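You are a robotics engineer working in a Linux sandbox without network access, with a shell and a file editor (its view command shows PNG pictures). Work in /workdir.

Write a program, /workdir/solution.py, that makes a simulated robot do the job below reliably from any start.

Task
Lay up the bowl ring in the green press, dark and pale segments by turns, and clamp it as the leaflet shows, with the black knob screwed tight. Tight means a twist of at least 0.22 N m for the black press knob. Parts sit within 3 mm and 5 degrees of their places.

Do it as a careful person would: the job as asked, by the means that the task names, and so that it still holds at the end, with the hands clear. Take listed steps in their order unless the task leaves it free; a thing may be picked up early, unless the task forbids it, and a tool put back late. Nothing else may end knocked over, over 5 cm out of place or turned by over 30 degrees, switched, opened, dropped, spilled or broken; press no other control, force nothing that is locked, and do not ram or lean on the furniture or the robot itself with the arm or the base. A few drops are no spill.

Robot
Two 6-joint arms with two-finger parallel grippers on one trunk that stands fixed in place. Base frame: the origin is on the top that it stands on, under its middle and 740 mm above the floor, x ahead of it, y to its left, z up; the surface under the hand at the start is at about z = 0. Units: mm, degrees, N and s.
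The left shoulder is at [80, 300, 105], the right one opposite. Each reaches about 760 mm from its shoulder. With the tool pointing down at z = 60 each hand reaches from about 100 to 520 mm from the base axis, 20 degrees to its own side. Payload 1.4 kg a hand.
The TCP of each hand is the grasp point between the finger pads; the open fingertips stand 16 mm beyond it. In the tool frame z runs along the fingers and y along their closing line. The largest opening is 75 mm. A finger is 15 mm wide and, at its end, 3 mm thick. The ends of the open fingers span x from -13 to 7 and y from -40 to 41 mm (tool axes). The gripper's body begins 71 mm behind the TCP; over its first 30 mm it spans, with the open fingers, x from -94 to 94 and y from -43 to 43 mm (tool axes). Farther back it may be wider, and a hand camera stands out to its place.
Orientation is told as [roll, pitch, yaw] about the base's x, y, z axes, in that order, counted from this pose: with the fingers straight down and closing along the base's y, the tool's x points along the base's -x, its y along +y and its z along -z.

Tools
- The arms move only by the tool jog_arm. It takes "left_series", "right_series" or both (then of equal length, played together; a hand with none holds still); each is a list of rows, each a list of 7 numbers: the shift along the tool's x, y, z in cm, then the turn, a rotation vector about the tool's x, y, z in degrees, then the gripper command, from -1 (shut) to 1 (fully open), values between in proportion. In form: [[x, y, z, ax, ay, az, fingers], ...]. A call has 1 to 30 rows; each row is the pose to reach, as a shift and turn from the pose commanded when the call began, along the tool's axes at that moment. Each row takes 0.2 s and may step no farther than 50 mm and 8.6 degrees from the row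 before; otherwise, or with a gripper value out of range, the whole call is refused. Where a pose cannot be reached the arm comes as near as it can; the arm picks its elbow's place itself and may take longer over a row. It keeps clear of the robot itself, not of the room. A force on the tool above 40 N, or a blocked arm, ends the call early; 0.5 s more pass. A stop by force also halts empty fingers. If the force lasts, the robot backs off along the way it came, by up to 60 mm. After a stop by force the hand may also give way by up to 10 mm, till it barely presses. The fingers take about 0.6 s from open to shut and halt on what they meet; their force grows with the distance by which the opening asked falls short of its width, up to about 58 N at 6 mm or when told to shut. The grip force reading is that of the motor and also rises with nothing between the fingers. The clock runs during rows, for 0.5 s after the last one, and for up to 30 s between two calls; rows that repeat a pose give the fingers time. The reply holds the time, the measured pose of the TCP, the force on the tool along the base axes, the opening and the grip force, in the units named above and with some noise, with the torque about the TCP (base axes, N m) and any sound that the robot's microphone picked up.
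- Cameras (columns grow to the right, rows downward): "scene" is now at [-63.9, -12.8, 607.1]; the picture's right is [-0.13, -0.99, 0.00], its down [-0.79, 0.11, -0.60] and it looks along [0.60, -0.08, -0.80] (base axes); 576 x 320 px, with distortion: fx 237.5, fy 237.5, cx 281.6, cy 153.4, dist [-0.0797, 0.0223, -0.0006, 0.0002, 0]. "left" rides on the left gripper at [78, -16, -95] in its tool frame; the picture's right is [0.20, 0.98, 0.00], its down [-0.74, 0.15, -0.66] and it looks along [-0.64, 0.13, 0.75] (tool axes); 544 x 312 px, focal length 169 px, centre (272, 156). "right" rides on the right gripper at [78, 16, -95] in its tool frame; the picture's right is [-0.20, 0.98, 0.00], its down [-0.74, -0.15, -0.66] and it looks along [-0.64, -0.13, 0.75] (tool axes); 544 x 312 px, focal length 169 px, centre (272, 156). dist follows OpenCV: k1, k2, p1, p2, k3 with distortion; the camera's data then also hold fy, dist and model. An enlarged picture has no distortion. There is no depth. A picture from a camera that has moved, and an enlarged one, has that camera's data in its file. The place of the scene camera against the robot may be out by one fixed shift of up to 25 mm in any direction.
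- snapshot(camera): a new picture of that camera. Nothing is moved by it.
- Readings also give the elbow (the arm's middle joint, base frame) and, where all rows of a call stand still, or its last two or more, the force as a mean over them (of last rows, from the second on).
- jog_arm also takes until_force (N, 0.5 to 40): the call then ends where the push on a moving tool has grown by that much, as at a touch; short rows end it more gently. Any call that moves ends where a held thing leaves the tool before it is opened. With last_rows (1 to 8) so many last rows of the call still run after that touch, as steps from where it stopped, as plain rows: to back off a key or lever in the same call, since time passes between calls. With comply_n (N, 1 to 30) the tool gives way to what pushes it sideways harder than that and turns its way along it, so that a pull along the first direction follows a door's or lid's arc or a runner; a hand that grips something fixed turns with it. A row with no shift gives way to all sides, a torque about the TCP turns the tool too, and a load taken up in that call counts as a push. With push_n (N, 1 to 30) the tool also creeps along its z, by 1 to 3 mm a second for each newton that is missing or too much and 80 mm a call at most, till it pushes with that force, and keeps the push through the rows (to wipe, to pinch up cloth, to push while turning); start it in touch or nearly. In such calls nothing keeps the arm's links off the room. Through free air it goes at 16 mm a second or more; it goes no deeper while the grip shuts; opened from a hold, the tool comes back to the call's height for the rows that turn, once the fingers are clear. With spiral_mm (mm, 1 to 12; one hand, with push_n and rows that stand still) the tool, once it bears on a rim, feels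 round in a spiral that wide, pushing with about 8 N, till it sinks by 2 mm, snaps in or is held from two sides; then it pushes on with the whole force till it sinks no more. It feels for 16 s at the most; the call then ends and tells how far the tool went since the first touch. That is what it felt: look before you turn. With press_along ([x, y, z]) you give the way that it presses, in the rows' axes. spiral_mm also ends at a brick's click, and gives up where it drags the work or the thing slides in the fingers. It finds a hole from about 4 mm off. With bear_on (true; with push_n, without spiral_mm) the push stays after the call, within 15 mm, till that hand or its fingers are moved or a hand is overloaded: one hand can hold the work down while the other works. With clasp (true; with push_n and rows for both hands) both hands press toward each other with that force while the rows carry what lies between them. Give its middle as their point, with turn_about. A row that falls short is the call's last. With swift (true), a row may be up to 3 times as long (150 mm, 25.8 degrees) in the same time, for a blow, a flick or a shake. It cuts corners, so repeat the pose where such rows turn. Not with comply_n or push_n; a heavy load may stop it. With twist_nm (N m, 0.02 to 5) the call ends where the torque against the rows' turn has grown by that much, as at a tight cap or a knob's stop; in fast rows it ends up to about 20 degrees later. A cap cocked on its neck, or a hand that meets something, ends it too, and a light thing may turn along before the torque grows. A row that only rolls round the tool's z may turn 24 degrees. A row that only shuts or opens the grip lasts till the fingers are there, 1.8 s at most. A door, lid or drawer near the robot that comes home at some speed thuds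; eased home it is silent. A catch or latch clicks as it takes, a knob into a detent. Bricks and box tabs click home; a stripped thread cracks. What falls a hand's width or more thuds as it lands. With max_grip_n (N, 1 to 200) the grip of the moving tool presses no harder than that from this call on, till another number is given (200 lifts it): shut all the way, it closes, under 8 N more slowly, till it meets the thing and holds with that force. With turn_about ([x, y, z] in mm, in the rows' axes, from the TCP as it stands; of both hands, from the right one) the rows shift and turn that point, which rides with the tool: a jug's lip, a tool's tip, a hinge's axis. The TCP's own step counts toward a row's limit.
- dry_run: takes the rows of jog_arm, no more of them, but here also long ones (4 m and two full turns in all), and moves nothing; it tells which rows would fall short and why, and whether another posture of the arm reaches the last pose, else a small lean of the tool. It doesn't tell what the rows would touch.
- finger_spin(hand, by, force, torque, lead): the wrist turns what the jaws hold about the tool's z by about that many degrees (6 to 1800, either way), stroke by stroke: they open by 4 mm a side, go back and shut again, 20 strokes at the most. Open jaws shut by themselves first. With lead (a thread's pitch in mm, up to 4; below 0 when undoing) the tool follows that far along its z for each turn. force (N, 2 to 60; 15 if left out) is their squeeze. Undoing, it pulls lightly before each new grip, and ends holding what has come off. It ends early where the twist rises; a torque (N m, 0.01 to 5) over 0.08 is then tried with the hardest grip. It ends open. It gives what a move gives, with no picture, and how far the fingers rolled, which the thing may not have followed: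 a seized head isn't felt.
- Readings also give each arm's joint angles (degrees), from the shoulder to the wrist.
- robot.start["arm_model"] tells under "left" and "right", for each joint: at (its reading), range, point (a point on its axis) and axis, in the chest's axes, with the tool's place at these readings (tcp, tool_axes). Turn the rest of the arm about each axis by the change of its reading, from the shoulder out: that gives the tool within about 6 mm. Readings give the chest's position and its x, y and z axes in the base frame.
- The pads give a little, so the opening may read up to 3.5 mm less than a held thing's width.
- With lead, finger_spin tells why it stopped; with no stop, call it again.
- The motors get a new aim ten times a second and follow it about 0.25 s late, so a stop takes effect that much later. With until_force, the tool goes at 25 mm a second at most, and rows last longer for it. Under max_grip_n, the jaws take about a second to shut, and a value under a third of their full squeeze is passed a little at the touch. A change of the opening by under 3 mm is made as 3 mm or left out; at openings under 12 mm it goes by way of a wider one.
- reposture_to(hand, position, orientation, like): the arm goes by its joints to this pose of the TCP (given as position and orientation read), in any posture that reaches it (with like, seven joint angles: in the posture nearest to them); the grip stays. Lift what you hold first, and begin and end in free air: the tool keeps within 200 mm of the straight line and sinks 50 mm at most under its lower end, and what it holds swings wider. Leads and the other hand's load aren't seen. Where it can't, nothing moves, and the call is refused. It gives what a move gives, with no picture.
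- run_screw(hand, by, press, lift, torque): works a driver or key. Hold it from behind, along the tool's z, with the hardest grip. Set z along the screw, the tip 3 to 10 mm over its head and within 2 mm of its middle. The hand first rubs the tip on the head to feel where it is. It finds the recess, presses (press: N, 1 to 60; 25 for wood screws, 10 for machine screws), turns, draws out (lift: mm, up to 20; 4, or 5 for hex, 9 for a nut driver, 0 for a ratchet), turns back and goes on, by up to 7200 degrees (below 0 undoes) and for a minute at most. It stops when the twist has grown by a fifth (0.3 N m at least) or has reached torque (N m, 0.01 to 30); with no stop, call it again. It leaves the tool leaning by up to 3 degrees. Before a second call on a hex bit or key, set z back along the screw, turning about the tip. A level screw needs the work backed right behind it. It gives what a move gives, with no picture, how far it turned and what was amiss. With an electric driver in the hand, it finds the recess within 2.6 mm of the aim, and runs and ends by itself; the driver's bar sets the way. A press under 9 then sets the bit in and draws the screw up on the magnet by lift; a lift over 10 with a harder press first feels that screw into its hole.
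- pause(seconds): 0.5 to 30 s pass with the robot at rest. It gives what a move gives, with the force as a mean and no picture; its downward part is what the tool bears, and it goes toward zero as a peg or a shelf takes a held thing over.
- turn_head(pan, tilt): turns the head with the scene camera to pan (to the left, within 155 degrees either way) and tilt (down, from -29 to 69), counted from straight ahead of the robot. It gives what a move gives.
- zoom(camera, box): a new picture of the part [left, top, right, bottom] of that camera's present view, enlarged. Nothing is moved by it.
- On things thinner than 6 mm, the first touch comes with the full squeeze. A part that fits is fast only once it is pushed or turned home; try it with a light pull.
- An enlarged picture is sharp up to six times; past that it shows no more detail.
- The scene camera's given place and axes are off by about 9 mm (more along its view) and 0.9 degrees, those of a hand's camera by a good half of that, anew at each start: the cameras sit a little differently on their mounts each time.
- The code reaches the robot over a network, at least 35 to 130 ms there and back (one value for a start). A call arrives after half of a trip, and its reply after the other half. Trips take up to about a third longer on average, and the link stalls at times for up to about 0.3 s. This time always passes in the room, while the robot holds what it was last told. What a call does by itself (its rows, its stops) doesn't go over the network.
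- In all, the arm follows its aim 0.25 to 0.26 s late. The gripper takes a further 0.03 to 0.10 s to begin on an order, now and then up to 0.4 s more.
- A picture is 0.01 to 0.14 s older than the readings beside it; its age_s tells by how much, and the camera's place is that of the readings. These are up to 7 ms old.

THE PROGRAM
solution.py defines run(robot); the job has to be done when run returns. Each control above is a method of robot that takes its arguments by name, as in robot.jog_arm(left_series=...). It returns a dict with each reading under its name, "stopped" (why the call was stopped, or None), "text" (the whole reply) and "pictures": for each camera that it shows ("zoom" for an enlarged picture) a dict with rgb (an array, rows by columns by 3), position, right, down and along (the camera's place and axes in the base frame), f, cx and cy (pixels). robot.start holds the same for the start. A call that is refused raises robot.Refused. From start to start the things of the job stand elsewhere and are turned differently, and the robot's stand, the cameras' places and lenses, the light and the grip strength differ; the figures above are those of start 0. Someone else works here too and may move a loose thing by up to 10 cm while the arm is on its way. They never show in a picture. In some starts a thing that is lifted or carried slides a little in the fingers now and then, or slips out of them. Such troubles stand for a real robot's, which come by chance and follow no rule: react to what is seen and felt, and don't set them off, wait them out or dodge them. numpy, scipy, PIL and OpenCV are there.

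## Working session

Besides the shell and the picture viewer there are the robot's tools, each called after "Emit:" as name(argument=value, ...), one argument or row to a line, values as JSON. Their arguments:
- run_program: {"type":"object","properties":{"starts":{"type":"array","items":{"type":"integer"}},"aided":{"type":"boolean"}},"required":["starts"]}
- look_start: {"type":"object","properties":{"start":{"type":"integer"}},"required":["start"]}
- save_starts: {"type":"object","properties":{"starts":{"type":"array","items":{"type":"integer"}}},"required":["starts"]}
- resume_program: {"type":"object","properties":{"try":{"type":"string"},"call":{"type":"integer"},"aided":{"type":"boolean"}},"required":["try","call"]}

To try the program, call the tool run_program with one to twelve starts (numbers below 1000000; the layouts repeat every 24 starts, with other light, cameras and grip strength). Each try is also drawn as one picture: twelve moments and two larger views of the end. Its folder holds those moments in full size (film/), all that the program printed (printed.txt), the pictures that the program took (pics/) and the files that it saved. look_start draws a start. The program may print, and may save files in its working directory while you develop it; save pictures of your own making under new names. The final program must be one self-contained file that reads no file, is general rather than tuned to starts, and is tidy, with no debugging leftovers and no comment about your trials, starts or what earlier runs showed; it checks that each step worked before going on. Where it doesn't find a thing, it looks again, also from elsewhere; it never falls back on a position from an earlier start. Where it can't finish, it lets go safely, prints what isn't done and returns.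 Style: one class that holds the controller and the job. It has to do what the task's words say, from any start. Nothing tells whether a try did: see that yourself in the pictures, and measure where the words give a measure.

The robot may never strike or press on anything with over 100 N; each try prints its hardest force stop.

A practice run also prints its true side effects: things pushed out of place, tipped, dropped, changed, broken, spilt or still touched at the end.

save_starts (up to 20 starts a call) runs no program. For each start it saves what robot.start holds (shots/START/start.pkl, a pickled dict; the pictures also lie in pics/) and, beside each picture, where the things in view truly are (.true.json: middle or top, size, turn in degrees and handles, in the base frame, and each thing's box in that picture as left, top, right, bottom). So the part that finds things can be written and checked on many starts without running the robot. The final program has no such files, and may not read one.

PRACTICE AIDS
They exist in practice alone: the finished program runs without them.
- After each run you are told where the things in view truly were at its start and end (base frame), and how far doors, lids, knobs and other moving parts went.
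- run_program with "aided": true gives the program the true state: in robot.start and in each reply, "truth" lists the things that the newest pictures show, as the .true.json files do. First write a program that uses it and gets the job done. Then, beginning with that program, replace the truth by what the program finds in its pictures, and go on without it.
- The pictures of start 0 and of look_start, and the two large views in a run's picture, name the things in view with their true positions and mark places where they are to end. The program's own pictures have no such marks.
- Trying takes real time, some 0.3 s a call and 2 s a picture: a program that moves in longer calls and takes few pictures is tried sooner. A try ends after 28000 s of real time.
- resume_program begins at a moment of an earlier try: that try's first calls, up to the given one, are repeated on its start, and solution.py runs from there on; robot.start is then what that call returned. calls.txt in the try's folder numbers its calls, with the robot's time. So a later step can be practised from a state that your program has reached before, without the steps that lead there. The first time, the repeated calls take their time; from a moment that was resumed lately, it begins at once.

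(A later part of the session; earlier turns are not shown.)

```bash
cd /workdir && sed -n 480,960p dev/final.py
```

```text
def fit_held(view, kind, tool, held):
    """Fit a part in the fingers. The pads hold it square and centred, but it may have slid or swung between them."""
    solid, colour, guess, axes = SOLIDS[kind], colour_map(view, kind), tool @ held, tool[:3, :3]
    mm, spread, fits = view.f / norm(guess[:3, 3] - view.T[:3, 3]), [5, 1.2, 5, 0.8, 10, 0.8], []
    outline = colour if solid is SEGMENT else None
    for x, z, pitch in product((-4, 0, 4), (-3, 0, 3), (-8, 0, 8)):
        start = nudged(guess, np.r_[axes @ [x, 0, z], pitch * axes[:, 1]])
        rough = fit_pose(view, solid, guess, spread, [6 * mm, 2 * mm], outline, axes, start)
        fits += [fit_pose(view, solid, guess, spread, [search * mm, 0.7 * mm, 2.5, 2.5], None, axes, T)
                 for T, search in ((start, 2), (rough.T, 1))]

    def length(fit):
        """How much of the picture's edges a fit accounts for: edges that fall together count once."""
        pixels = project(view, moved(fit.T, solid.points[visible_edges(view, solid, fit.T)[0]]))
        return len(np.unique((pixels / (2 * mm)).round(), axis=0))

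    lengths = np.array([length(fit) for fit in fits])
    strays = norm(difference(inv(tool) @ np.array([fit.T for fit in fits]), held) / spread, axis=1)
    scores = [share * (fit.support - 0.5) + 0.5 * overlap(view, solid, fit.T, colour) - 0.012 * min(stray, 3) ** 2
              for fit, share, stray in zip(fits, lengths / (np.median(lengths) + 1), strays)]
    return fits[np.argmax(scores)]


def match_guesses(view, solid, near, colour):
    """A solid's guessed attitudes, each at its best place near a point, in order of how well they match.

    The picture is turned into a 64-cell window that faces the point. Each attitude is drawn in 40
    cells, as its area and as its edges in four directions, and slid over that window.
    """
    eye, cell = view.T[:3, 3], solid.radius / 17
    along = unit(near - eye)
    right = unit(np.cross(view.T[:3, 1], along))
    window = Record(T=pose(np.c_[right, np.cross(along, right), along], eye), f=norm(near - eye) / cell,
                    centre=np.array([19.5, 19.5]), size=np.array([99, 99]), blockers=[])
    grid = (np.stack(np.meshgrid(np.arange(192), np.arange(192)), -1) - 95.5) * cell / 3
    pixels = project(view, near + grid @ window.T[:3, :2].T)
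    known = sample(view.free, pixels) * ((pixels >= 0) & (pixels < view.size)).all(-1)
    down, across = np.gradient(cv2.GaussianBlur(sample(view.tone, pixels), (0, 0), 0.8), axis=(0, 1))
    slopes = np.stack([norm(x * down - y * across, axis=2) for x, y in polygon(1, 8)[:4]], -1)
    edges = ramp(slopes.max(2), 0.025, 0.07)[..., None] * (slopes / (slopes.max(2, keepdims=True) + 1e-6)) ** 8
    edges = np.minimum(2.2 * cv2.GaussianBlur(edges * known[..., None], (0, 0), 2.5), 1)
    patch = np.dstack([edges, (2 * sample(colour, pixels) - 1) * known]).reshape(64, 3, 64, 3, 5).mean((1, 3))
    shifts = np.lib.stride_tricks.sliding_window_view(patch.astype(np.float32), (40, 40, 5)).reshape(625, -1)
    poses = shift(near) @ solid.guesses
    drawn = np.zeros((len(poses), 40, 40, 5), np.float32)
    for T, drawing in zip(poses, drawn):
        index = visible_edges(window, solid, T)[0]
        column, row = np.round(project(window, moved(T, solid.points[index]))).astype(int).clip(0, 39).T
        x, y = (solid.along[index] @ T[:3, :3].T @ window.T[:3, :2]).T
        drawing[row, column, np.round(np.arctan2(y, x) * 4 / np.pi).astype(int) % 4] = 1
        drawing /= drawing.sum()
        outlines = [project(window, moved(T, piece)) for piece in solid.pieces]
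        drawing[..., 4] = fill(np.zeros((40, 40), np.uint8), outlines)
    drawn[..., 4] *= 0.6 / drawn[..., 4].sum((1, 2)).mean()
    scores = drawn.reshape(len(poses), -1) @ shifts.T
    rows, columns = np.divmod(scores.argmax(1), 25)
    poses[:, :3, 3] += (np.c_[columns, rows] - 12) * cell @ window.T[:3, :2].T
    return poses[np.argsort(-scores.max(1))]


GOOD_MERIT = {'dark': 1.7, 'pale': 1.65, 'plate': 1.45, 'collar': 1.55, 'knob': 1.45}


def is_level(T):
    return abs(T[..., 2, :3]).max(-1) > 0.999


def refit(view, kind, guess, lean=None):
    """Fit a part that lies within a few mm of a guess; its `merit` is about 2 at best."""
    solid, colour = SOLIDS[kind], colour_map(view, kind)
    mm = view.f / norm(guess[:3, 3] - view.T[:3, 3])
    lean = lean or (0.7 if is_level(guess) else 12)
    spread = [8, 8, 5, lean, lean, 12]
    searches = [max(3, search * mm) for search in ((9, 4) if solid is PLATE else (4,))]
    start = fit_pose(view, solid, guess, spread, searches, colour if solid is SEGMENT else None).T
    fit = fit_pose(view, solid, guess, spread, [max(3, 2.5 * mm), max(2.5, 1.2 * mm), 2.5], start=start)
    fit.overlap = overlap(view, solid, fit.T, colour)
    sunk = ramp(lowest(solid, fit.T), -10, -30)  # nothing lies under the table
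    fit.merit = 0.7 * fit.overlap + 1.3 * fit.support + 0.06 * is_level(fit.T) - sunk
    return fit


def best_pose(view, kind, near):
    """The pose that best explains a part seen near a point."""
    poses = match_guesses(view, SOLIDS[kind], near, colour_map(view, kind))
    level = dict.fromkeys([np.flatnonzero(poses[:, 2, 2] > 0.999)[0], *np.flatnonzero(is_level(poses))[:3]])
    fits = [refit(view, kind, poses[i]) for i in level] + [refit(view, kind, T, 12) for T in poses[:7]]
    return max(fits, key=lambda fit: fit.merit)


# ------------------------------------------------------------------------------------------ grips

TIP = 16.0  # from the TCP to the fingertips
GRIPPER = prism([[-99, -48], [15, -48], [15, 48], [-99, 48]], -200, -68)
CAMERA = prism([[15, -130], [15, -112], [84, -90], [103, -108], [86, -128]], 0, 36)[:, [0, 2, 1]]  # with its stalk
BODY = {side: make_solid([GRIPPER, CAMERA * [1, way, 1]], 14) for side, way in (('left', -1), ('right', 1))}


def pinches(kind, T):
    """The lines along which a part can be pinched, in its own frame.

    Each is (direction, a point on it, width, the spots of the pad on which that point may lie as
    (x, depth behind the fingertip) with the best first, whether the part can go to its place so).
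    """
    if SOLIDS[kind] is SEGMENT:
        ends = [(Y, 4 * X, 48.4, [(-1, 2), (-1, -1)], False)] if T[2, 0] > 0.7 else []  # else it slips out
        return [(X, 0 * X, 22, [(-4, 0), (-4, -2.5)], True),
                (Z, 0 * X, 22, [(-4, 1), (-4, -2), (-4, -4)], False)] + ends
    if kind == 'knob':
        return ([(np.r_[way, 0], 4 * Z, 39.9, [(-4, 12), (-4, 9), (-4, 6)], True) for way in polygon(1, 6, 30)[:3]]
                + [(np.r_[way, 0], 4 * Z, 44, [(-2, 9), (-2, 6)], False) for way in polygon(1, 6)[:3]])
    level = unit(np.cross(T[2, :3], Z) + 1e-6 * X)
    diameters = [turn(angle * Z)[:3, :3] @ level for angle in range(0, 180, 15)]
    if kind == 'plate':
        return [(way, 4 * Z, 2 * HUB_RADIUS, [(-1, 5), (-1, 2), (-1, 0)], True) for way in diameters]
    if abs(T[2, 2]) > 0.8:
        return [(way, 0 * X, 26, [(0, 3), (0, 1), (0, -1)], True) for way in diameters]
    return ([(way, 0 * X, 26, [(-1, 6), (-1, 3), (3, 5)], False) for way in diameters]
            + [(Z, 0 * X, 10, [(-2, 3), (-2, 0), (-2, -3), (-2, -6)], False)])


def grips(kind, T):
    """Arrays of ways to take a part at pose T: `tool` as the fingers shut, `held` the part's pose in
    the tool once they have turned it square to the pads, `width`, `final` and `cost`."""
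    found = []
    pitch, roll = (a.ravel() for a in np.meshgrid(np.arange(-49, 36, 3.5), [0, -10, 10, -20, 20, -30, 30]))
    for direction, point, width, spots, final in pinches(kind, T):
        across = T[:3, :3] @ direction
        if abs(across[2]) > 0.72:
            continue
        down = unit(across[2] * across - Z)
        askew = 0 if kind == 'plate' else 20 if width > 10 else 30  # how far the pads may turn the part
        use = np.flatnonzero(abs(roll) <= askew)
        for y in (across, -across):
            square = pose(np.c_[np.cross(y, down), y, down], moved(T, point[None])[0]) @ turn(pitch[:, None] * Y)
            for rank, (x, depth) in enumerate(spots):
                back = shift([-x, 0, depth - TIP])
                tool = square @ turn(roll[:, None] * X) @ back
                cost = (tilt(-tool[:, :3, 2]) / 30) ** 2 + (roll / max(8, askew - 14)) ** 2 + 0.3 * rank
                found += [(tool[use], inv(square[use] @ back) @ T, np.full(len(use), width),
                           np.full(len(use), final), cost[use])]
    return Record(**dict(zip(('tool', 'held', 'width', 'final', 'cost'), map(np.concatenate, zip(*found)))))


def resting_attitudes(kind, T):
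    """The attitudes in which a part may be set down: (attitude, cost, the lean from which it
    still falls into it). The one with its top up is free of cost."""
    if SOLIDS[kind] is SEGMENT:
        return [(np.eye(4), 0, 27), (turn(180 * X), 13, 27), (turn(90 * Y), 20, 25), (turn(-90 * Y), 20, 25)]
    if kind == 'collar':
        return [(np.eye(4), 0, 48), (turn(180 * X), 0, 48)]
    if kind == 'knob':
        return [(np.eye(4), 0, 24)] + [(turn(90 * X) @ spin, 20, 20) for spin in spins(360, 60)]
    return [(np.eye(4), 0, 0)]


def distance_to(things, points):
    """The least distance from some points to any of the (solid, pose), up to 40 mm."""
    least = 40.0
    for solid, T in things:
        near = points[norm(points - T[:3, 3], axis=1) < solid.radius + least]
        if len(near):
            local = moved(inv(T), near)
            least = min(least, *(outside(planes, local).min() for planes in solid.hulls))
    return least


# ---------------------------------------------------------------------------------------- the job

FRICTION = np.array([0.4, 1.0, 0.95, 0.8, 0.85, 0.65])  # by how much each joint trails its aim, at 300 mm reach
SAG = np.array([0, 0.2, 0.12, 0, 0, 0])
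PLATE_SAG = np.array([0, 0.12, 0.12, 1, 1, 1])  # for each mm that a degree of the joint lowers the plate
# A flick of the aim by more than so many times the friction moves a resting joint by a share of the excess.
FLICK_THRESHOLD, FLICK_SHARE = np.array([3, 1.85, 1.8, 1.5, 1.45, 1.8]), np.array([0.6, 0.6, 0.55, 0.35, 0.35, 0.35])
SHOULDER_JOINT = np.eye(6)[1]
AIM_BEYOND = 1.4  # how far past the end of its range a joint may be aimed
TIGHTENING = 0.58  # N m as read: the 0.22 asked for, the wrist's friction and a margin
# Uncertainty of an arm's model: joint zeros, the camera on its mount, the base in the world, sag.
MODEL_SPREAD = np.array([2.5] * 6 + [3] * 3 + [0.5] * 3 + [20] * 2 + [0.5] * 2)


class BowlRingJob:
    """The controller of both arms and the job. A step that has to start afresh raises
    InterruptedError; one that cannot be done raises RuntimeError."""

    def __init__(self, robot):
        self.robot = robot
        self.lenses = robot.start['pictures']
        self.white = {name: white_point(picture['rgb']) for name, picture in self.lenses.items()}
        self.arms = [self._new_arm(side) for side in SHOULDER]
        self.main = self.board = self.press = self.head = None
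        self.loose = []  # parts that lie about: kind, T, seen (by a hand camera)
        self.placed = []  # parts in the press: kind, T
        self.doubted = []  # parts that were not as they seemed
        self.last_lean = Z  # how the top of the part that was last set down faced as the fingers opened
        self.plate_rest = None  # where the plate lay at first, on its two strips
        self.transfers = 0  # how often a part was rearranged since the last one was placed
        self.tried = []  # the grips tried since then, and within how many mm and degrees another is like each
        self.ring_checked = True  # whether the segments in the press were seen to sit well

    def _new_arm(self, side):
        reading = self.robot.start
        tool = self._read_pose(side, reading)
        arm = Record(side=side, mount=inv(tool) @ camera_pose(self.lenses[side]), model=np.zeros(len(MODEL_SPREAD)),
                     sightings=[], fix=np.eye(4), grip=75.0, load=None, in_step=False, parked=False,
                     stiction=np.zeros((2, 6)))
        self._read(arm, reading)
        arm.aim = arm.joints
        return arm

    # ------------------------------------------------------------------------- where an arm is

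    @staticmethod
    def _read_pose(side, reading):
        attitude = Rotation.from_euler('xyz', reading[side + '_orientation'], degrees=True)
        return pose(attitude.as_matrix() @ DOWN, reading[side + '_position'])

    def _read(self, arm, reading):
        """Take the joint angles from a reply, sharpened by the finer reading of the tool's position."""
        joints = mirrored(arm.side, np.delete(reading[arm.side + '_joint angles'], 2))
        J = jacobian(lambda q: forward(arm.side, q), joints)
        miss = difference(self._read_pose(arm.side, reading), forward(arm.side, joints))
        arm.joints = joints + solve(J.T @ J + np.eye(6), J.T @ miss)
        arm.opening, arm.elbow = reading[arm.side + '_opening'], np.array(reading[arm.side + '_elbow'])
        arm.twist = reading[arm.side + '_wrist_torque'][2]

    @staticmethod
    def _joint_errors(joints, model):
        """How far the true joint angles are from the read ones: their zeros, and sag under the arm's weight."""
        upper, fore = np.sin(np.radians(np.cumsum(joints[..., 1:3], -1))).T
        return model[:6] + np.multiply.outer(model[14] * (upper.T + 0.6 * fore.T), np.eye(6)[1]) \
            + np.multiply.outer(model[15] * fore.T, np.eye(6)[2])

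    def _model_tool(self, arm, joints, model):
        return shift([*model[12:14], 0]) @ forward(arm.side, joints + self._joint_errors(joints, model))

    def _model_camera(self, arm, joints, model):
        return self._model_tool(arm, joints, model) @ nudged(arm.mount, model[6:12])

    def _tool(self, arm, joints=None):
        """The tool's pose in the world."""
        return arm.fix @ self._model_tool(arm, arm.joints if joints is None else joints, arm.model)

    def _joints_for(self, arm, T):
        true = inverse(arm.side, inv(arm.fix @ shift([*arm.model[12:14], 0])) @ T)
        return true - self._joint_errors(true - arm.model[:6], arm.model)

    def _learn(self, arm, camera, covariance):
        """Add a sighting of where the hand's camera truly is, and fit the arm's model to all of them."""
        J = jacobian(lambda q: self._model_camera(arm, q, arm.model), arm.joints)
        weight = inv(covariance + 0.15 ** 2 * J @ J.T)  # each joint has some play
        arm.sightings.append((arm.joints, camera, weight))
        joints, cameras, weights = map(np.array, zip(*arm.sightings))
        for _ in range(3):
            J = jacobian(lambda model: self._model_camera(arm, joints, model), arm.model)
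            miss = difference(cameras, self._model_camera(arm, joints, arm.model))[..., None]
            trust = 1 / (1 + miss.mT @ weights @ miss / 20 * (len(joints) > 3))
            weighted = trust * J.mT @ weights
            arm.model = arm.model + solve((weighted @ J).sum(0) + np.diag(MODEL_SPREAD ** -2),
                                          (weighted @ miss).sum(0)[:, 0] - arm.model / MODEL_SPREAD ** 2)
        arm.fix = camera @ inv(self._model_camera(arm, arm.joints, arm.model))

    # ----------------------------------------------------------------------------------- moving

    def _command(self, control, **arguments):
        """Call a control that moves an arm. After a stop, the commanded poses of both arms are in doubt."""
        reply = control(**arguments)
        for arm in self.arms:
            self._read(arm, reply)
        if reply['stopped'] or 'out of reach' in reply['text']:
            for arm in self.arms:
                arm.aim, arm.in_step = arm.joints, False
            raise InterruptedError(f'a move {reply["stopped"] or "fell short"}')

    def _send(self, arm, aims):
        """Aim the joints at these angles, one row each."""
        arm.parked = False
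        for first in range(0, len(aims), 30):
            chunk = in_range(aims[first:first + 30], AIM_BEYOND)
            steps = inv(forward(arm.side, arm.aim)) @ forward(arm.side, chunk)
            rows = np.c_[steps[:, :3, 3] / 10, turn_vector(steps), np.full(len(chunk), arm.grip / 37.5 - 1)]
            self._command(self.robot.jog_arm, **{arm.side + '_series': rows.tolist()})
            arm.aim = chunk[-1]

    @staticmethod
    def _row_lengths(arm, aims):
        """The steps from aim to aim, as shares of the longest that a row may make."""
        poses = forward(arm.side, in_range(aims, AIM_BEYOND))
        steps = difference(poses[1:], poses[:-1])
        return np.maximum(norm(steps[:, :3], axis=1) / 46, norm(steps[:, 3:], axis=1) / 8.25)

    def _steer(self, arm, aims, hold=0):
        """Aim the joints at these angles in turn, with rows put in between where a step is too long."""
        rows = [arm.aim]
        if arm.load and arm.load.kind == 'plate':  # the other parts weigh next to nothing
            aims = aims + PLATE_SAG * jacobian(lambda q: forward(arm.side, q) @ arm.load.held, np.array(aims))[:, 2]
        for aim in aims:
            between = np.array([rows[-1], aim])
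            while self._row_lengths(arm, between).max() > 1:
                between = np.linspace(rows[-1], aim, len(between) + 1)
            rows += list(between[1:])
        self._send(arm, rows[1:] + rows[-1:] * hold)

    @staticmethod
    def _friction(arm, joints):
        """The shoulder's friction grows with the load on it."""
        reach = norm(forward(arm.side, joints)[:2, 3] - SHOULDER[arm.side][:2])
        return FRICTION + SHOULDER_JOINT * (reach / 300 - 1)

    def _follow(self, arm, path, hold=0):
        """Lead the joints through these angles, aiming ahead of each by its friction."""
        aims, reached, way = [], arm.joints, np.zeros(6)
        for joints in path:
            moves = abs(joints - reached) > 0.25
            way, reached = np.where(moves, np.sign(joints - reached), way), np.where(moves, joints, reached)
            aims.append(reached + self._friction(arm, reached) * way - SAG)
        self._steer(arm, aims, hold)

    def _get_in_step(self, arm):
        """Set an arm's commanded pose anew, where it stands, if that is in doubt."""
        for _ in range(3):
            if not arm.in_step:
                aim = in_range(arm.joints, -1)
                T = forward(arm.side, aim)
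                attitude = Rotation.from_matrix(T[:3, :3] @ DOWN).as_euler('xyz', degrees=True)
                with suppress(self.robot.Refused, InterruptedError):
                    self._command(self.robot.reposture_to, hand=arm.side, position=T[:3, 3].tolist(),
                                  orientation=attitude.tolist(), like=np.insert(mirrored(arm.side, aim), 2, 0).tolist())
                    arm.aim, arm.in_step = aim, True

    def _settle(self, arm, goal, point, tolerance, tries=6):
        """Bring a point of the tool to where a pose of the tool has it, within (level, height, yaw).

        Friction leaves the joints a few tenths of a degree off; short flicks of the aim take that up.
        """
        weight = 1 / np.array([tolerance[0], tolerance[0], tolerance[1], 1.5, 1.5, tolerance[2]]) ** 2
        for _ in range(tries):
            before, error = arm.joints, difference(goal @ point, self._tool(arm) @ point)
            if (np.array([norm(error[:2]), abs(error[2]), abs(error[5])]) < tolerance).all() and norm(error[3:5]) < 1.8:
                return True
            J = jacobian(lambda q: self._tool(arm, q) @ point, before)
            step = solve(J.T * weight @ J + 0.05 * np.eye(6), J.T * weight @ error)
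            if abs(step).max() > 1.6:
                self._follow(arm, [before + step], hold=1)
                continue
            if abs(step[[0, 2]]).max() < 0.7:  # the wrist moves more finely than the base and the elbow
                step = solve(J.T * weight @ J + np.diag([1e4, 4, 1e4, 0.3, 0.3, 0.3]), J.T * weight @ error)
            ways = (step > 0).astype(int), np.arange(6)
            threshold = FLICK_THRESHOLD * self._friction(arm, before) + arm.stiction[ways]
            flick = np.where(abs(step) > 0.05, np.sign(step) * threshold + step / FLICK_SHARE - SAG, 0)
            flick /= max(1, 1.05 * self._row_lengths(arm, [before, before + flick])[0])
            self._steer(arm, [before, before + flick, before])
            lack = (step - (arm.joints - before)) * np.sign(step) * (abs(step) > 0.1)
            arm.stiction[ways] += 0.5 * (lack > 0.75 * abs(step)) - 0.3 * (lack < -0.15 - 0.5 * abs(step))
            arm.stiction = arm.stiction.clip(-0.6, 2.5)
        return False

    def _raised(self, arm, T, height, back=0):
        """The joint angles for a pose drawn back along the fingers and lifted. Where the wrist cannot
        keep the tool's attitude up there, the shoulder makes up the rest."""
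        step = height * Z - back * T[:3, 2]
        for share in (1, 0.5, 0.25, 0):
            joints = self._joints_for(arm, shift(share * step) @ T)
            if leeway(joints) > 0:
                break
        joints = in_range(joints)
        reached = self._tool(arm, joints)
        return joints + self._dip(arm, reached, reached[2, 3] - T[2, 3] - step[2])

    @staticmethod
    def _dip(arm, T, depth):
        """The change of the joints that lowers the tool from a pose by the shoulder alone."""
        return np.degrees(depth / (norm(T[:2, 3] - SHOULDER[arm.side][:2]) - 20)) * SHOULDER_JOINT

    def _glide(self, arm, goal, hold=0):
        """Move the tool in a straight line."""
        here = self._tool(arm)
        step = difference(goal, here)
        count = int(max(norm(step[:3]) / 10, norm(step[3:]) / 6)) + 1
        ends = arm.joints, self._raised(arm, shift(-20 * Z) @ goal, 20)
        share = np.arange(1, count + 1)[:, None] / count
        path = self._joints_for(arm, nudged(here, share * step))
        self._follow(arm, np.where(leeway(path)[:, None] > -0.5, path, ends[0] + share * (ends[1] - ends[0])), hold)

    def _set_grip(self, arm, opening, rows=3):
        arm.grip = float(np.clip(opening, 0, 75))
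        self._steer(arm, [arm.joints], hold=rows - 1)

    def _room(self, arm, tool, opening, load=None, ignore=None, berth=0):
        """How far the gripper at a pose, with a (solid, pose in the tool) as its load, is from all else.

        The press and the parts count as larger by `berth`.
        """
        hand = [(FINGER, tool @ finger) for finger in finger_poses(opening)] + [(BODY[arm.side], tool)]
        hand += [(load[0], tool @ load[1])] if load else []
        points = np.vstack([moved(T, solid.points[::1 + len(solid.points) // 350]) for solid, T in hand])
        things = [(PRESS, self.press)] + [(SOLIDS[part.kind], part.T) for part in self.loose + self.placed
                                          if ignore is None or part.T is not ignore.T]
        stud = self.press[:3, 3] + np.outer([STUD_TOP - 4, STUD_TOP - 20], Z)
        return min(points[:, 2].min(), distance_to([(BOARD, self.board)], points), self._room_behind(points),
                   distance_to(things, points) - berth, distance_to(hand, stud) - STUD_RADIUS - berth,
                   norm(points[:, :2], axis=1).min() - MAST_RADIUS,
                   *(norm((points - at)[:, :2], axis=1).min() - SHOULDER_RADIUS for at in SHOULDER.values()))

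    def _room_behind(self, points):
        """The leaflet and other people's things stand behind the board; no part of the hand goes there."""
        local = moved(inv(self.board), points)
        return (BOARD_SIZE[0] / 2 + 42 + 0.2 * local[:, 2] - local[:, 0]).min()

    def _travel(self, arm, goal, hold=0):
        """Go to these joint angles through free air, the shoulder lifting the hand over what is in the way."""
        for other in self.arms:
            if other is not arm:
                self._park(other)
        self._get_in_step(arm)
        if arm.parked:
            self._steer(arm, [folded(np.clip(goal[0], -45, 45))])
        arm.stiction[:] = 0
        load = arm.load and (SOLIDS[arm.load.kind], arm.load.held)

        def room(joints):
            return self._room(arm, self._tool(arm, joints), max(arm.opening, arm.grip), load)

        ends = self._tool(arm, np.linspace(arm.joints, goal, 9))
        steps = difference(ends[1:], ends[:-1])
        count = int(np.maximum(norm(steps[:, :3], axis=1) / 40, norm(steps[:, 3:], axis=1) / 7.5).sum()) + 1
        share = np.linspace(0, 1, count + 1)
        wanted = np.minimum(22, min(room(arm.joints), room(goal)) - 1 + 5 * np.minimum(share, 1 - share) * count)
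        inward = np.outer(np.sin(np.pi * share), [0, -1, 1.2, 0, 0, 0])
        for tuck in (0, 8, 16):
            path = arm.joints + np.outer(share, goal - arm.joints) + tuck * inward
            corners = moved(self._tool(arm, path), np.vstack([GRIPPER, [0, 0, TIP]]))
            if count < 3 or self._room_behind(corners[1:-1].reshape(-1, 3)) > min(10, wanted[0]):
                break
        lift = np.zeros(count + 1)
        for i in range(1, count):
            while lift[i] < 30 and room(path[i] - lift[i] * SHOULDER_JOINT) < wanted[i]:
                lift[i] += 2
        lift = (lift - 3 * np.maximum(abs(np.arange(count + 1)[:, None] - np.arange(count + 1)) - 1, 0)).max(1)
        path = list(path - np.outer(lift, SHOULDER_JOINT)) + [goal] * bool(lift[-1])
        self._follow(arm, path[0 if lift[0] else 1:], hold)

    def _park(self, arm):
        """Raise and fold the arm, then swing it out of the way of the other and of the scene camera."""
        if not arm.parked:
            self._get_in_step(arm)
            up = arm.joints + self._dip(arm, self._tool(arm), min(0, self._tool(arm)[2, 3] - 200)).clip(-40, 0)
            arm.grip = arm.grip if arm.load else 75.0
            self._steer(arm, [up, folded(np.clip(up[0], -45, 45)), folded(60 if arm.side == 'left' else -60)])
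            arm.parked = True

    # ---------------------------------------------------------------------------------- looking

    def _zoom(self, camera, T, points):
        """An enlarged picture that holds these points, from a camera at pose T."""
        lens = self.lenses[camera]
        size = np.array(lens['rgb'].shape[1::-1])
        flat = project(Record(T=T, f=1, centre=0), points).clip(-2, 2)
        square = np.minimum((flat ** 2).sum(1, keepdims=True), 1.5)
        k1, k2 = lens.get('dist', (0, 0))[:2]
        pixels = (flat * (1 + k1 * square + k2 * square ** 2) * lens['f'] + [lens['cx'], lens['cy']]).clip(0, size)
        half = size / 2 * np.clip((np.ptp(pixels, axis=0) / size).max(), 1 / 6, 0.98)
        middle = np.clip((pixels.min(0) + pixels.max(0)) / 2, half, size - half)
        box = np.round(np.r_[middle - half, middle + half]).astype(int).tolist()
        return self.robot.zoom(camera=camera, box=box)['pictures']['zoom']

    def _scene_view(self, points):
        picture = self._zoom('scene', self.head.fix @ self.head.T, points)
        view = make_view(picture, self.head.fix @ camera_pose(picture), self.white['scene'])
        for arm in self.arms:
            chain = np.array([SHOULDER[arm.side] * [1, 1, 0], SHOULDER[arm.side], arm.elbow,
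                              *moved(self._tool(arm), np.array([WRIST, -30 * Z]))])
            links = [(ends[:, None] + cylinder(40, -40, 40, 15, 8)).reshape(-1, 3)
                     for ends in np.stack([chain[:-1], chain[1:]], 1)]
            view.free &= 1 - fill(np.zeros_like(view.free), [project(view, link) for link in links])
        return view

    def _hand_view(self, arm, points):
        """A picture of these points from the hand's camera, with its fingers masked."""
        mount = nudged(arm.mount, arm.model[6:12])
```

```bash
cd /workdir && sed -n 960,1420p dev/final.py
```

```text
        mount = nudged(arm.mount, arm.model[6:12])
        picture = self._zoom(arm.side, self._tool(arm) @ mount, points)
        arm.joints = inverse(arm.side, camera_pose(picture) @ inv(arm.mount))
        view = make_view(picture, self._tool(arm) @ mount, self.white[arm.side])
        view.mount = mount
        view.blockers = [(FINGER, self._tool(arm) @ finger) for finger in finger_poses(arm.opening)]
        width = int(view.f / 45) * 2 + 1
        view.free = 1 - cv2.dilate(silhouette(view, view.blockers), np.ones((width, width), np.uint8))
        return view

    @staticmethod
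    def _around(middle, radius):
        return middle + np.c_[polygon(radius, 12), np.zeros(12)]

    def _turn_head(self, pan, tilt):
        self.robot.turn_head(pan=float(pan), tilt=float(tilt))
        self.robot.pause(seconds=0.5)
        picture = self.robot.snapshot(camera='scene')['pictures']['scene']
        self.head = Record(T=camera_pose(picture), fix=np.eye(4))

    def _find_board(self):
        """Find the press and its board with the scene camera, and level that camera on the board."""
        for arm in self.arms:
            self._park(arm)
        for pan in (0, -30, 30):
            self._turn_head(pan, 52)
            view = self._scene_view(self._around(np.array([380, 0, 0]), 900))
            green, points = from_above(view, colour_map(view, 'press'), (380, 0), (700, 1500), 4, PRESS_FLOOR)
            disc = cv2.getStructuringElement(cv2.MORPH_ELLIPSE, (45, 45)).astype(np.float32)
            cover = cv2.filter2D(green, -1, disc / disc.sum())
            if cover.max() > 0.7:
                press = points[cover > cover.max() - 0.03].mean(0)
                toward = press - self.head.T[:3, 3]
                self._turn_head(np.degrees(np.arctan2(toward[1], toward[0])), 52)
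                if self._level_on_board(press * [1, 1, 0]):
                    return
        raise RuntimeError('the press and its board were not found')

    def _level_on_board(self, press):
        view = self._scene_view(press + np.array([[x, y, 0] for x in (-230, 280) for y in (-430, 430)]))
        blue, points = from_above(view, colour_map(view, 'board'), press, (700, 1100), 3, BOARD_TOP)
        mask = cv2.morphologyEx((blue > 0.5).astype(np.uint8), cv2.MORPH_OPEN, np.ones((3, 3), np.uint8))
        count, labels = cv2.connectedComponents(cv2.morphologyEx(mask, cv2.MORPH_CLOSE, np.ones((7, 7), np.uint8)))
        if count < 2:
            return False
        largest = labels == np.bincount(labels[labels > 0]).argmax()
        middle, size, angle = cv2.minAreaRect(points[largest, :2].astype(np.float32))
        guess = shift([*middle, 0]) @ turn(((angle + 90 * (size[0] > size[1]) + 90) % 180 - 90) * Z)
        spread = [20, 20, 20, 1.5, 1.5, 3]
        fit = fit_pose(view, BOARD, guess, spread, [20, 10, 4], colour_map(view, 'board'))
        fit = fit_pose(view, BOARD, guess, spread, [3, 2.5], start=fit.T)
        if fit.support < 0.5:
            return False
        self.board = shift(fit.T[:3, 3] * [1, 1, 0]) @ turn(turn_vector(fit.T)[2] * Z)
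        self.head.fix = self.board @ inv(fit.T)
        press = moved(self.head.fix, press[None])[0] * [1, 1, 0]
        view = self._scene_view(self._around(press + 40 * Z, 150))
        fits = [self._fit_press(view, shift(press) @ turn(yaw * Z), [15, 15, 2, 0.3, 0.3, 6], 30)
                for yaw in (0, -12, 12)]
        fit = max(fits, key=lambda result: result.support)
        self.press = shift(fit.T[:3, 3] * [1, 1, 0]) @ turn(turn_vector(fit.T)[2] * Z)
        return fit.support > 0.4

    def _balance_colours(self):
        """Take each camera's white from the bare table round the board, as it showed at the start."""
        for name, picture in self.lenses.items():
            view = make_view(picture, camera_pose(picture), 0)
            pixels = np.stack(np.meshgrid(*map(np.arange, view.size)), -1)
            local = moved(inv(self.board), point_at(view, pixels, 0))[..., :2]
            beyond = (abs(local) - BOARD_SIZE / 2).max(-1)
            bare = (beyond > 45) & (beyond < 220) & (local[..., 0] < BOARD_SIZE[0] / 2 + 50) & (view.grey > 80)
            if bare.sum() > 500:
                self.white[name] = white_point(picture['rgb'], bare)

    def _fit_press(self, view, guess, spread, error):
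        """Fit the press to a picture in which it may be off by `error` mm: its green outline, then its edges.

        Once the ring is laid and hides much of the press, the edges of what lies in it count too.
        """
        mm = view.f / norm(guess[:3, 3] - view.T[:3, 3])
        laid = self.ring_checked and not self._missing('pale') and not self._missing('dark')
        contents = [(OPAQUE[part.kind], part.T) for part in self.placed]
        if laid:
            press = make_press([moved(inv(self.press) @ T, piece) for solid, T in contents for piece in solid.pieces])
        else:
            press, view = PRESS, Record(**vars(view) | {'blockers': view.blockers + contents})
        searches = [search * mm for search in (40, 20, 8, 3) if 4 * laid < search < 2 * error]
        start = fit_pose(view, PRESS_BASE, guess, spread, searches, colour_map(view, 'press')).T
        return fit_pose(view, press, guess, spread, [max(3, 3 * mm), max(3, 1.5 * mm), 2.5, 2.5], start=start)

    def _sight_press(self, arm, view, error=4):
        """Correct the arm and the view by where the press shows. Tells whether it showed well enough."""
        fit = self._fit_press(view, self.press, [error] * 3 + [min(3, error / 4)] * 3, error)
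        if fit.support < 0.45 or fit.count < 60:
            return False
        correction = self.press @ inv(fit.T)
        lever = np.eye(6)
        lever[:3, 3:] = np.radians(np.cross(np.eye(3), view.T[:3, 3] - fit.T[:3, 3])).T
        view.T = correction @ view.T
        view.blockers = [(solid, correction @ T) for solid, T in view.blockers]
        self._learn(arm, view.T, 4 * lever @ inv(fit.information) @ lever.T)
        return True

    def _viewpoints(self, arm, target, distance, margin):
        """The joint angles from which the hand's camera has a point in plain view, the most upright first."""
        ray = unit(arm.mount[:3, 2] - 0.2 * arm.mount[:3, 1])
        attitudes = np.array([lean @ spin @ pose(DOWN)
                              for lean in leanings([15, 30, 45], 8) for spin in spins(360, 30)])
        tools = shift(target) @ attitudes @ shift(-arm.mount[:3, 3] - distance * ray)
        joints = self._joints_for(arm, tools)
        steep = tilt(-attitudes[:, :3, :3] @ ray)
        return [joints[i] for i in np.flatnonzero((leeway(joints) > 2) & (steep < 62))
                if self._room(arm, tools[i], 75) > margin]

    def _calibrate(self, arm):
        """Look at the press from several sides, which tells the errors of the arm and its camera."""
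        target = self.press[:3, 3] + PRESS_FLOOR * Z
        for _ in range(10):
            if len(arm.sightings) >= (6 if arm is self.main else 4):
                return
            first = not arm.sightings
            for distance in (300, 360, 420) if first else (215, 270, 330, 400):
                choices = np.array(self._viewpoints(arm, target, distance, 35 if first else 25))
                if len(choices) > 8:
                    break
            been = np.array([sighting[0] for sighting in arm.sightings] + [arm.joints])
            novelty = norm((choices[:, None] - been) * [1, 1, 1, 1, 1.5, 0.5], axis=2).min(1)
            effort = 0.1 * abs(choices - arm.joints).max(1) + first * abs(choices[:, 5])
            arm.grip = 75.0
            self._travel(arm, choices[np.argmax(np.minimum(novelty, 45) - effort)], hold=4)
            error = 50 if first else 20 if len(arm.sightings) < 3 else 10
            self._sight_press(arm, self._hand_view(arm, self._around(target, PRESS_RADIUS + 1.3 * error)), error)
        raise RuntimeError(f'the {arm.side} hand could not make out the press')

    def _in_press(self, point, margin=0):
        return norm(point[:2] - self.press[:2, 3]) < PRESS_RADIUS + margin

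    def _ground(self, point):
        """The height of the table, the board or the press under a point."""
        if self._in_press(point):
            return PRESS_FLOOR + STEP_HEIGHT
        return BOARD_TOP * (abs(moved(inv(self.board), point[None])[0, :2]) < BOARD_SIZE / 2).all()

    def _missing(self, kind):
        return (5 if SOLIDS[kind] is SEGMENT else 1) - sum(part.kind == kind for part in self.placed)

    @staticmethod
    def _cover(view, part, width):
        """Leave the pixels of a known part, and some round them, out of the search."""
        outline = silhouette(view, [(OPAQUE[part.kind], part.T)])
        view.free &= 1 - cv2.dilate(outline, np.ones((width, width), np.uint8))

    @staticmethod
    def _shows(view, part):
        """Whether a part should be well in view, if it is where it is thought to be."""
        outline = silhouette(view, [(SOLIDS[part.kind], part.T)])
        pixel = project(view, part.T[None, :3, 3])[0]
        return (abs(pixel - view.size / 2) < view.size * 0.4).all() and view.free[outline > 0].mean() > 0.7

    def _spots(self, view, kind, middle, size):
        """For each patch of a kind's colour that nothing explains yet, yield the points at which such a
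        part may lie: on the ground and, at the press, on what lies in that."""
        blur, least = {'plate': (30, 0.7), 'collar': (5, 0.55)}.get(kind, (7, 0.55))
        _, points = from_above(view, view.grey, middle, np.add(size, 4 * blur), 2, 24)
        local = moved(inv(self.board), points)[..., :2]
        allowed = (abs(points - middle)[..., :2] < np.array(size) / 2).all(-1)
        allowed &= local[..., 0] < BOARD_SIZE[0] / 2 + 35  # behind that, the leaflet has pictures of the parts
        if kind == 'plate':
            allowed &= (abs(local) < BOARD_SIZE / 2 - 20).all(-1)
        for _ in range(8):
            cover = from_above(view, colour_map(view, kind) * view.free, middle, np.add(size, 4 * blur), 2, 24)[0]
            cover = cv2.GaussianBlur(cover, (0, 0), blur / 2) * allowed
            if cover.max() < least:
                return
            peak = points.reshape(-1, 3)[cover.argmax()]
            spot = points[(cover > 0.93 * cover.max()) & (norm(points - peak, axis=2) < 3 * blur)].mean(0)
            allowed &= norm(points - spot, axis=2) > 3 * blur
            heights = np.array([[self._ground(spot)], [min(self._stack_height(), PRESS_FLOOR + 30)]])
            low, high = point_at(view, project(view, spot[None]), heights + {'plate': 18, 'collar': 6}.get(kind, 12))
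            yield [low, high] if self.placed and self._in_press(high, 2 * blur) else [low]

    def _top_up(self, T):
        """A segment's pose with z toward its top, which looks like its underside. The top is the upper
        face or the one that looks the way it toppled: off the board, or as it leaned when it was let go."""
        local = moved(inv(self.board), T[None, :3, 3])[0, :2]
        edge = np.argmax(abs(local) - BOARD_SIZE / 2)
        way = self.last_lean if self._ground(T[:3, 3]) else np.sign(local[edge]) * self.board[:3, edge]
        return T if T[:3, 2] @ (Z + way) > 0 else T @ turn(180 * X)

    def _search(self, view, middle, size, kinds, close):
        """Renew the list of loose parts in a patch of the table. `close` is true for a hand's view."""
        def note(kind, fit):
            T = self._top_up(fit.T) if SOLIDS[kind] is SEGMENT else fit.T
            self.loose = [part for part in self.loose if part.kind != kind or norm(part.T[:3, 3] - T[:3, 3]) > 16]
            self.loose.append(Record(kind=kind, T=T, merit=fit.merit, seen=close))
            self._cover(view, self.loose[-1], 3)

        press = [(PRESS, self.press)] + [(OPAQUE[part.kind], part.T) for part in self.placed]
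        view.blockers += [(BOARD, self.board @ shift(-Z))] + (press if self._in_press(middle) else [])
        colour_map(view, 'plate')[silhouette(view, press) > 0] = 0.5  # against these it has no colour of its own
        due = [part for part in self.loose if part.kind in kinds and self._shows(view, part)
               and (abs(part.T[:2, 3] - middle[:2]) < np.array(size) / 2).all()]
        self.loose = [part for part in self.loose if not any(part is other for other in due)]
        for part in [part for part in self.placed if self._missing(part.kind)] + self.loose:
            self._cover(view, part, 7)
        for part in due:
            if part.seen or part.kind not in ('collar', 'knob'):  # from afar, their attitudes are in doubt
                fit = refit(view, part.kind, part.T)
                if fit.merit > GOOD_MERIT[part.kind] + 0.1:
                    note(part.kind, fit)
        for kind in filter(self._missing, kinds):
            for points in self._spots(view, kind, middle, size):
                fit = max((best_pose(view, kind, point) for point in points), key=lambda fit: fit.merit)
                if fit.merit > GOOD_MERIT[kind] - 0.15 and fit.overlap > 0.4:
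                    note(kind, fit)

    def _survey(self):
        """Find the loose parts with the scene camera, both arms out of its way."""
        for arm in self.arms:
            self._park(arm)
        self.loose = []
        size = np.array([245, 460])
        for x, y in np.ndindex(2, 2):
            middle = self.board[:3, 3] + [(x - 0.5) * size[0] - 30, (y - 0.5) * size[1], 0]
            corners = middle + np.array([[u, v, 20] for u in (-1, 1) for v in (-1, 1)]) * [*(size / 2 + 45), 1]
            self._search(self._scene_view(corners), middle, size + 10, SOLIDS, close=False)

    def _inspect(self, arm, middle, radius, kind):
        """Renew the loose parts round a point from where the hand now is."""
        view = self._hand_view(arm, self._around(middle, radius + 15))
        if arm.load:
            self._cover(view, Record(kind=arm.load.kind, T=self._tool(arm) @ arm.load.held), 25)
        kinds = [other for other in SOLIDS if other != 'plate' or kind == 'plate']
        self._search(view, middle, (2 * radius,) * 2, kinds, close=True)

    # --------------------------------------------------------------------------------- planning

    @staticmethod
    def _strain(joints):
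        """A cost for postures near the end of a joint's range, stretched or swung far round; infinite out of range."""
        room = leeway(joints)
        excess = np.maximum(0, [(7 - room) / 4, (52 - joints[..., 2]) / 7, (abs(joints[..., 0]) - 58) / 7])
        return np.where(room > 0.5, (excess ** 2).sum(0), np.inf)

    def _pick_costs(self, ways, joints):
        """What each grip costs at its joint angles. One like an earlier try is dearer."""
        costs = ways.cost + self._strain(joints)
        for tool, likeness in self.tried:
            costs = costs + 5 * np.exp(-((difference(ways.tool, tool) / likeness) ** 2).sum(1))
        return costs

    def _pick_check(self, arm, ways):
        """A function that tells for a grip's number how wide to open, and what its tightness costs."""
        known = {}

        def check(i):
            if i not in known:
                known[i] = None, np.inf
                for gap, cost in ((18, 0), (10, 1.5)):
                    room = min(self._room(arm, ways.tool[i] @ shift(-back * Z), ways.width[i] + gap)
                               for back in (0, 12))
                    cost += max(0, 3 - room) / 2 + 8 * max(0, 1 - room)
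                    if room > -1.5 and cost < known[i][1]:
                        known[i] = ways.width[i] + gap, cost
                    if room > 1:
                        break
            return known[i]

        return check

    @staticmethod
    def _cheapest(costs, extra_cost):
        """The index and cost of the best choice, where a further cost is dear to work out."""
        best, patience = (None, np.inf), 400
        for flat in np.argsort(costs, axis=None)[:8000]:
            index = np.unravel_index(flat, costs.shape)
            patience -= best[0] is not None
            if not (patience and costs[index] < best[1] - 0.2):
                break
            cost = costs[index] + extra_cost(*index)
            best = (index, cost) if cost < best[1] else best
        return best

    def _tools_at(self, kind, place, held):
        """The tool's poses that have a held part at its place: one for each way the part fits there."""
        ways = [np.eye(4), turn(180 * X)] if SOLIDS[kind] is SEGMENT else spins(360, 15)
        tools = np.array([place @ way @ inv(held) for way in ways])
        if kind == 'collar':
            tools = np.where(tools[..., 2:3, 2:3] > 0, place @ turn(180 * X) @ inv(place) @ tools, tools)
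        return tools

    def _place_costs(self, arm, kind, tools):
        """What it costs to reach the tool's poses at a place, and the way there from above."""
        rise = 12 if SOLIDS[kind] is SEGMENT else STUD_TOP + 12 - self._stack_height()
        costs = sum(self._strain(self._joints_for(arm, shift(up * Z) @ tools)) for up in (0, rise))
        return costs + (tilt(-tools[..., :3, 2]) / (8 if kind == 'knob' else 25)) ** 2

    def _plan_direct(self, arm, part, places):
        """The best grip in which an arm can take a part straight to one of the places, or None."""
        ways = grips(part.kind, part.T)
        pick_joints = self._joints_for(arm, ways.tool)
        pick_costs = self._pick_costs(ways, pick_joints)
        use = np.flatnonzero(ways.final & np.isfinite(pick_costs))
        places = [place for place in places
                  if all(norm((other.T - place)[:2, 3]) > 30 for other in self.loose if other is not part)]
        if not len(use) or not places:
            return None
        tools = np.array([self._tools_at(part.kind, place, ways.held[use]) for place in places])
        wrist = self._joints_for(arm, tools)[..., 5] - pick_joints[use, 5]
        here = abs(pick_joints[use] - arm.joints).max(1) * (not arm.parked)
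        costs = pick_costs[use] + self._place_costs(arm, part.kind, tools) + (abs(wrist) + here) / 250
        check = self._pick_check(arm, ways)

        def tightness(place, way, i):
            cost = check(use[i])[1]
            room = self._room(arm, tools[place, way, i], ways.width[use[i]] + 6, ignore=part) if cost < np.inf else 0
            return cost + (max(0, 3 - room) if room > 1 else np.inf)

        index, cost = self._cheapest(costs, tightness)
        if index is None:
            return None
        i = use[index[2]]
        return Record(arm=arm, part=part, tool=ways.tool[i], held=ways.held[i], width=ways.width[i],
                      opening=check(i)[0], place=places[index[0]], cost=cost)

    def _free_spots(self, part):
        """Some well spread points on the board where a part can be set down, handy for the main arm."""
        radius = SOLIDS[part.kind].radius
        x, y = (np.arange(-half, half, 15) for half in BOARD_SIZE / 2 - radius - 12)
        points = moved(self.board, np.stack(np.broadcast_arrays(x[:, None], y, BOARD_TOP), -1).reshape(-1, 3))
        others = [(other.T, SOLIDS[other.kind].radius) for other in self.loose if other is not part]
        if part.kind != 'plate' and self.plate_rest is not None:
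            others.append((self.plate_rest, 60))
        gap = np.min([norm(points[:, :2] - T[:2, 3], axis=1) - size - radius
                      for T, size in others + [(self.press, PRESS_RADIUS)]], 0)
        reach = norm(points[:, :2] - SHOULDER[self.main.side][:2], axis=1)
        costs = (np.maximum(0, 40 - gap) / 15) ** 2 + (np.maximum(0, abs(reach - 320) - 90) / 40) ** 2 \
            + norm(points - part.T[:3, 3], axis=1) / 400 + np.where(gap < 4, np.inf, 0)
        spots = []
        while len(spots) < 12 and costs.min() < np.inf:
            spots.append((points[costs.argmin()], costs.min()))
            costs[norm(points - spots[-1][0], axis=1) < 50] = np.inf
        return spots

    def _rest_tools(self, arm, part, held):
        """For each way of holding a part, the poses of the tool that set it down on free spots, with
        their costs and the poses in which the part then comes to rest: arrays by grip and choice."""
        solid, spots = SOLIDS[part.kind], self._free_spots(part)
        attitudes, bonus, limits = map(np.array, zip(*resting_attitudes(part.kind, part.T)))
        tools = attitudes[:, None] @ inv(held)
        hinge = unit(np.cross(Z, tools[..., :3, 2])) * (Y if solid is SEGMENT else 1)  # a segment leans on a long edge
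        lean = np.clip((tilt(-tools[..., :3, 2]) - 20) * 0.7 * norm(hinge, axis=2), 0, limits[:, None])
        leans = turn((lean[..., None] * unit(hinge)).reshape(-1, 3)).reshape(tools.shape)  # let go, it falls flat
        slant = tilt(-(leans @ tools)[..., :3, 2])
        costs = bonus[:, None] + 1.5 * (lean / (limits[:, None] + 1)) ** 2 + (slant / 30) ** 2
        costs[slant > 68] = np.inf
        best = costs.argmin(0), np.arange(len(held))
        costs, leaning = costs[best], leans[best] @ attitudes[best[0]]
        stand, final = (shift(np.outer([-lowest(solid, T) for T in poses], Z)) @ poses
                        for poses in (leaning, attitudes[best[0]]))
        bases = np.array([shift(spot) @ spin for spot, _ in spots for spin in spins(360, 15)]).reshape(-1, 4, 4)
        tools, final = bases @ (stand @ inv(held))[:, None], bases @ final[:, None]
        costs = costs[:, None] + np.repeat([cost for _, cost in spots], 24) + self._strain(self._joints_for(arm, tools))
        if solid is SEGMENT:  # lying across the main arm's reach, it can be taken either way round
            costs += 4 * (final[..., :2, 1] * unit(final[..., :2, 3] - SHOULDER[self.main.side][:2])).sum(-1) ** 2
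        return tools, costs, final

    def _plan_rest(self, arm, part, held, widths, costs, wrists):
        """Among several grips, each with its cost so far and its wrist angle, the best to set a part down
        from: its number, the tool's pose there, the pose in which the part comes to rest, and the cost."""
        tools, rest_costs, final = self._rest_tools(arm, part, held)
        costs = costs[:, None] + rest_costs + abs(self._joints_for(arm, tools)[..., 5] - wrists[:, None]) / 250

        def tightness(i, choice):
            tool = tools[i, choice]
            wide = berth * (1 + 4 * ramp(tilt(-tool[:3, 2]), 35, 55))  # a slanted hand draws away low
            room = self._room(arm, tool, widths[i] + 7, ignore=part, berth=wide)
            return max(0, 4 - room) / 2 if room > -2 else np.inf

        for berth in (4, 2, 0):
            index, cost = self._cheapest(costs, tightness)
            if index:
                return index[0], tools[index], final[index], cost + 2 * (4 - berth)
        return None

    def _plan_transfer(self, arm, part):
        """The best way for an arm to set a part down upright and handy, or nearer to that, or None."""
        ways = grips(part.kind, part.T)
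        pick_joints = self._joints_for(arm, ways.tool)
        pick_costs = self._pick_costs(ways, pick_joints) + abs(pick_joints - arm.joints).max(1) / 100 * (not arm.parked)
        check = self._pick_check(arm, ways)
        possible = (i for i in np.argsort(pick_costs)[:1500] if pick_costs[i] < np.inf and check(i)[0])
        use = np.array(list(islice(possible, 250)), int)
        rest = len(use) and self._plan_rest(arm, part, ways.held[use], ways.width[use],
                                            pick_costs[use] + [check(i)[1] for i in use], pick_joints[use, 5])
        if not rest:
            return None
        i = use[rest[0]]
        return Record(arm=arm, part=part, tool=ways.tool[i], held=ways.held[i], width=ways.width[i],
                      opening=check(i)[0], place=None, cost=rest[3] + 6 + 2 * self.transfers)

    def _plan(self, parts, places, looks):
        """What to do next: take one of the parts to a place or, if none can go there yet, rearrange one.

        The more looks the hand over the parts has had at them, the dearer is a change of hands.
        """
        plans = [plan for part in parts if (plan := self._plan_direct(self.main, part, places))]
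        if not plans or min(plan.cost for plan in plans) > 7 + 2 * self.transfers:
            for part in parts:
                for arm in self.arms:
                    if plan := self._plan_transfer(arm, part):
                        plan.cost += 1.5 * (arm is not self.main) + (0.5 + 2 * looks ** 2) * arm.parked
                        plans.append(plan)
        return min(plans, key=lambda plan: plan.cost, default=None)

    def _stack_height(self):
        """The top of what lies in the press."""
        return PRESS_FLOOR + 22 + sum({'plate': 24, 'collar': 10}.get(part.kind, 0) for part in self.placed)

    def _places(self, kind):
        """The free places for a kind of part. Dark segments take every other side of the decagon."""
        if SOLIDS[kind] is not SEGMENT:
            return [self.press @ shift((self._stack_height() - lowest(SOLIDS[kind], np.eye(4))) * Z)]
        places = [self.press @ turn(36 * side * Z) @ shift([RING_RADIUS, 0, PRESS_FLOOR + 11])
                  for side in range(kind == 'pale', 10, 2)]
        return [place for place in places if all(norm(place[:3, 3] - part.T[:3, 3]) > 15 for part in self.placed)]

    # --------------------------------------------------------------------------------- handling

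    def _candidates(self, kind):
        """The likeliest loose parts of a kind, no more than are still wanted."""
        parts = [part for part in self.loose if part.kind == kind]
        return sorted(parts, key=lambda part: -part.merit)[:self._missing(kind)]

    def _look_at(self, arm, point, radius, kind):
        """Renew the loose parts round a point with a hand's camera, if the arm can get a view of it."""
        for distance in (230, 300, 380):
            choices = np.array(self._viewpoints(arm, point, distance, 30))
            if len(choices):
                slant = tilt(unit((self._tool(arm, choices) @ arm.mount)[:, :3, 3] - point))
                arm.grip = 75.0
                self._travel(arm, choices[np.argmin(slant + 0.3 * abs(choices - arm.joints).max(1))], hold=4)
                self._inspect(arm, point, radius, kind)
                return

    def _look_round(self, point, kind):
        """Renew the loose parts in a wide circle round a point, with the hand that is handiest for it."""
        arm = min(self.arms, key=lambda arm: norm(SHOULDER[arm.side] - point) - 150 * (arm is self.main))
        self._calibrate(arm)
        self._look_at(arm, point, 130, kind)

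    def _doubt(self, part):
        """Forget a part that is not as it seemed."""
        self.loose = [other for other in self.loose if other is not part]
        self.doubted.append(part)

    def _find(self, kind):
        """Loose parts of a kind. If none is known, look with the scene camera and then with the hands.

        In the first round the scene camera is not believed about spots where it was wrong before.
        """
```

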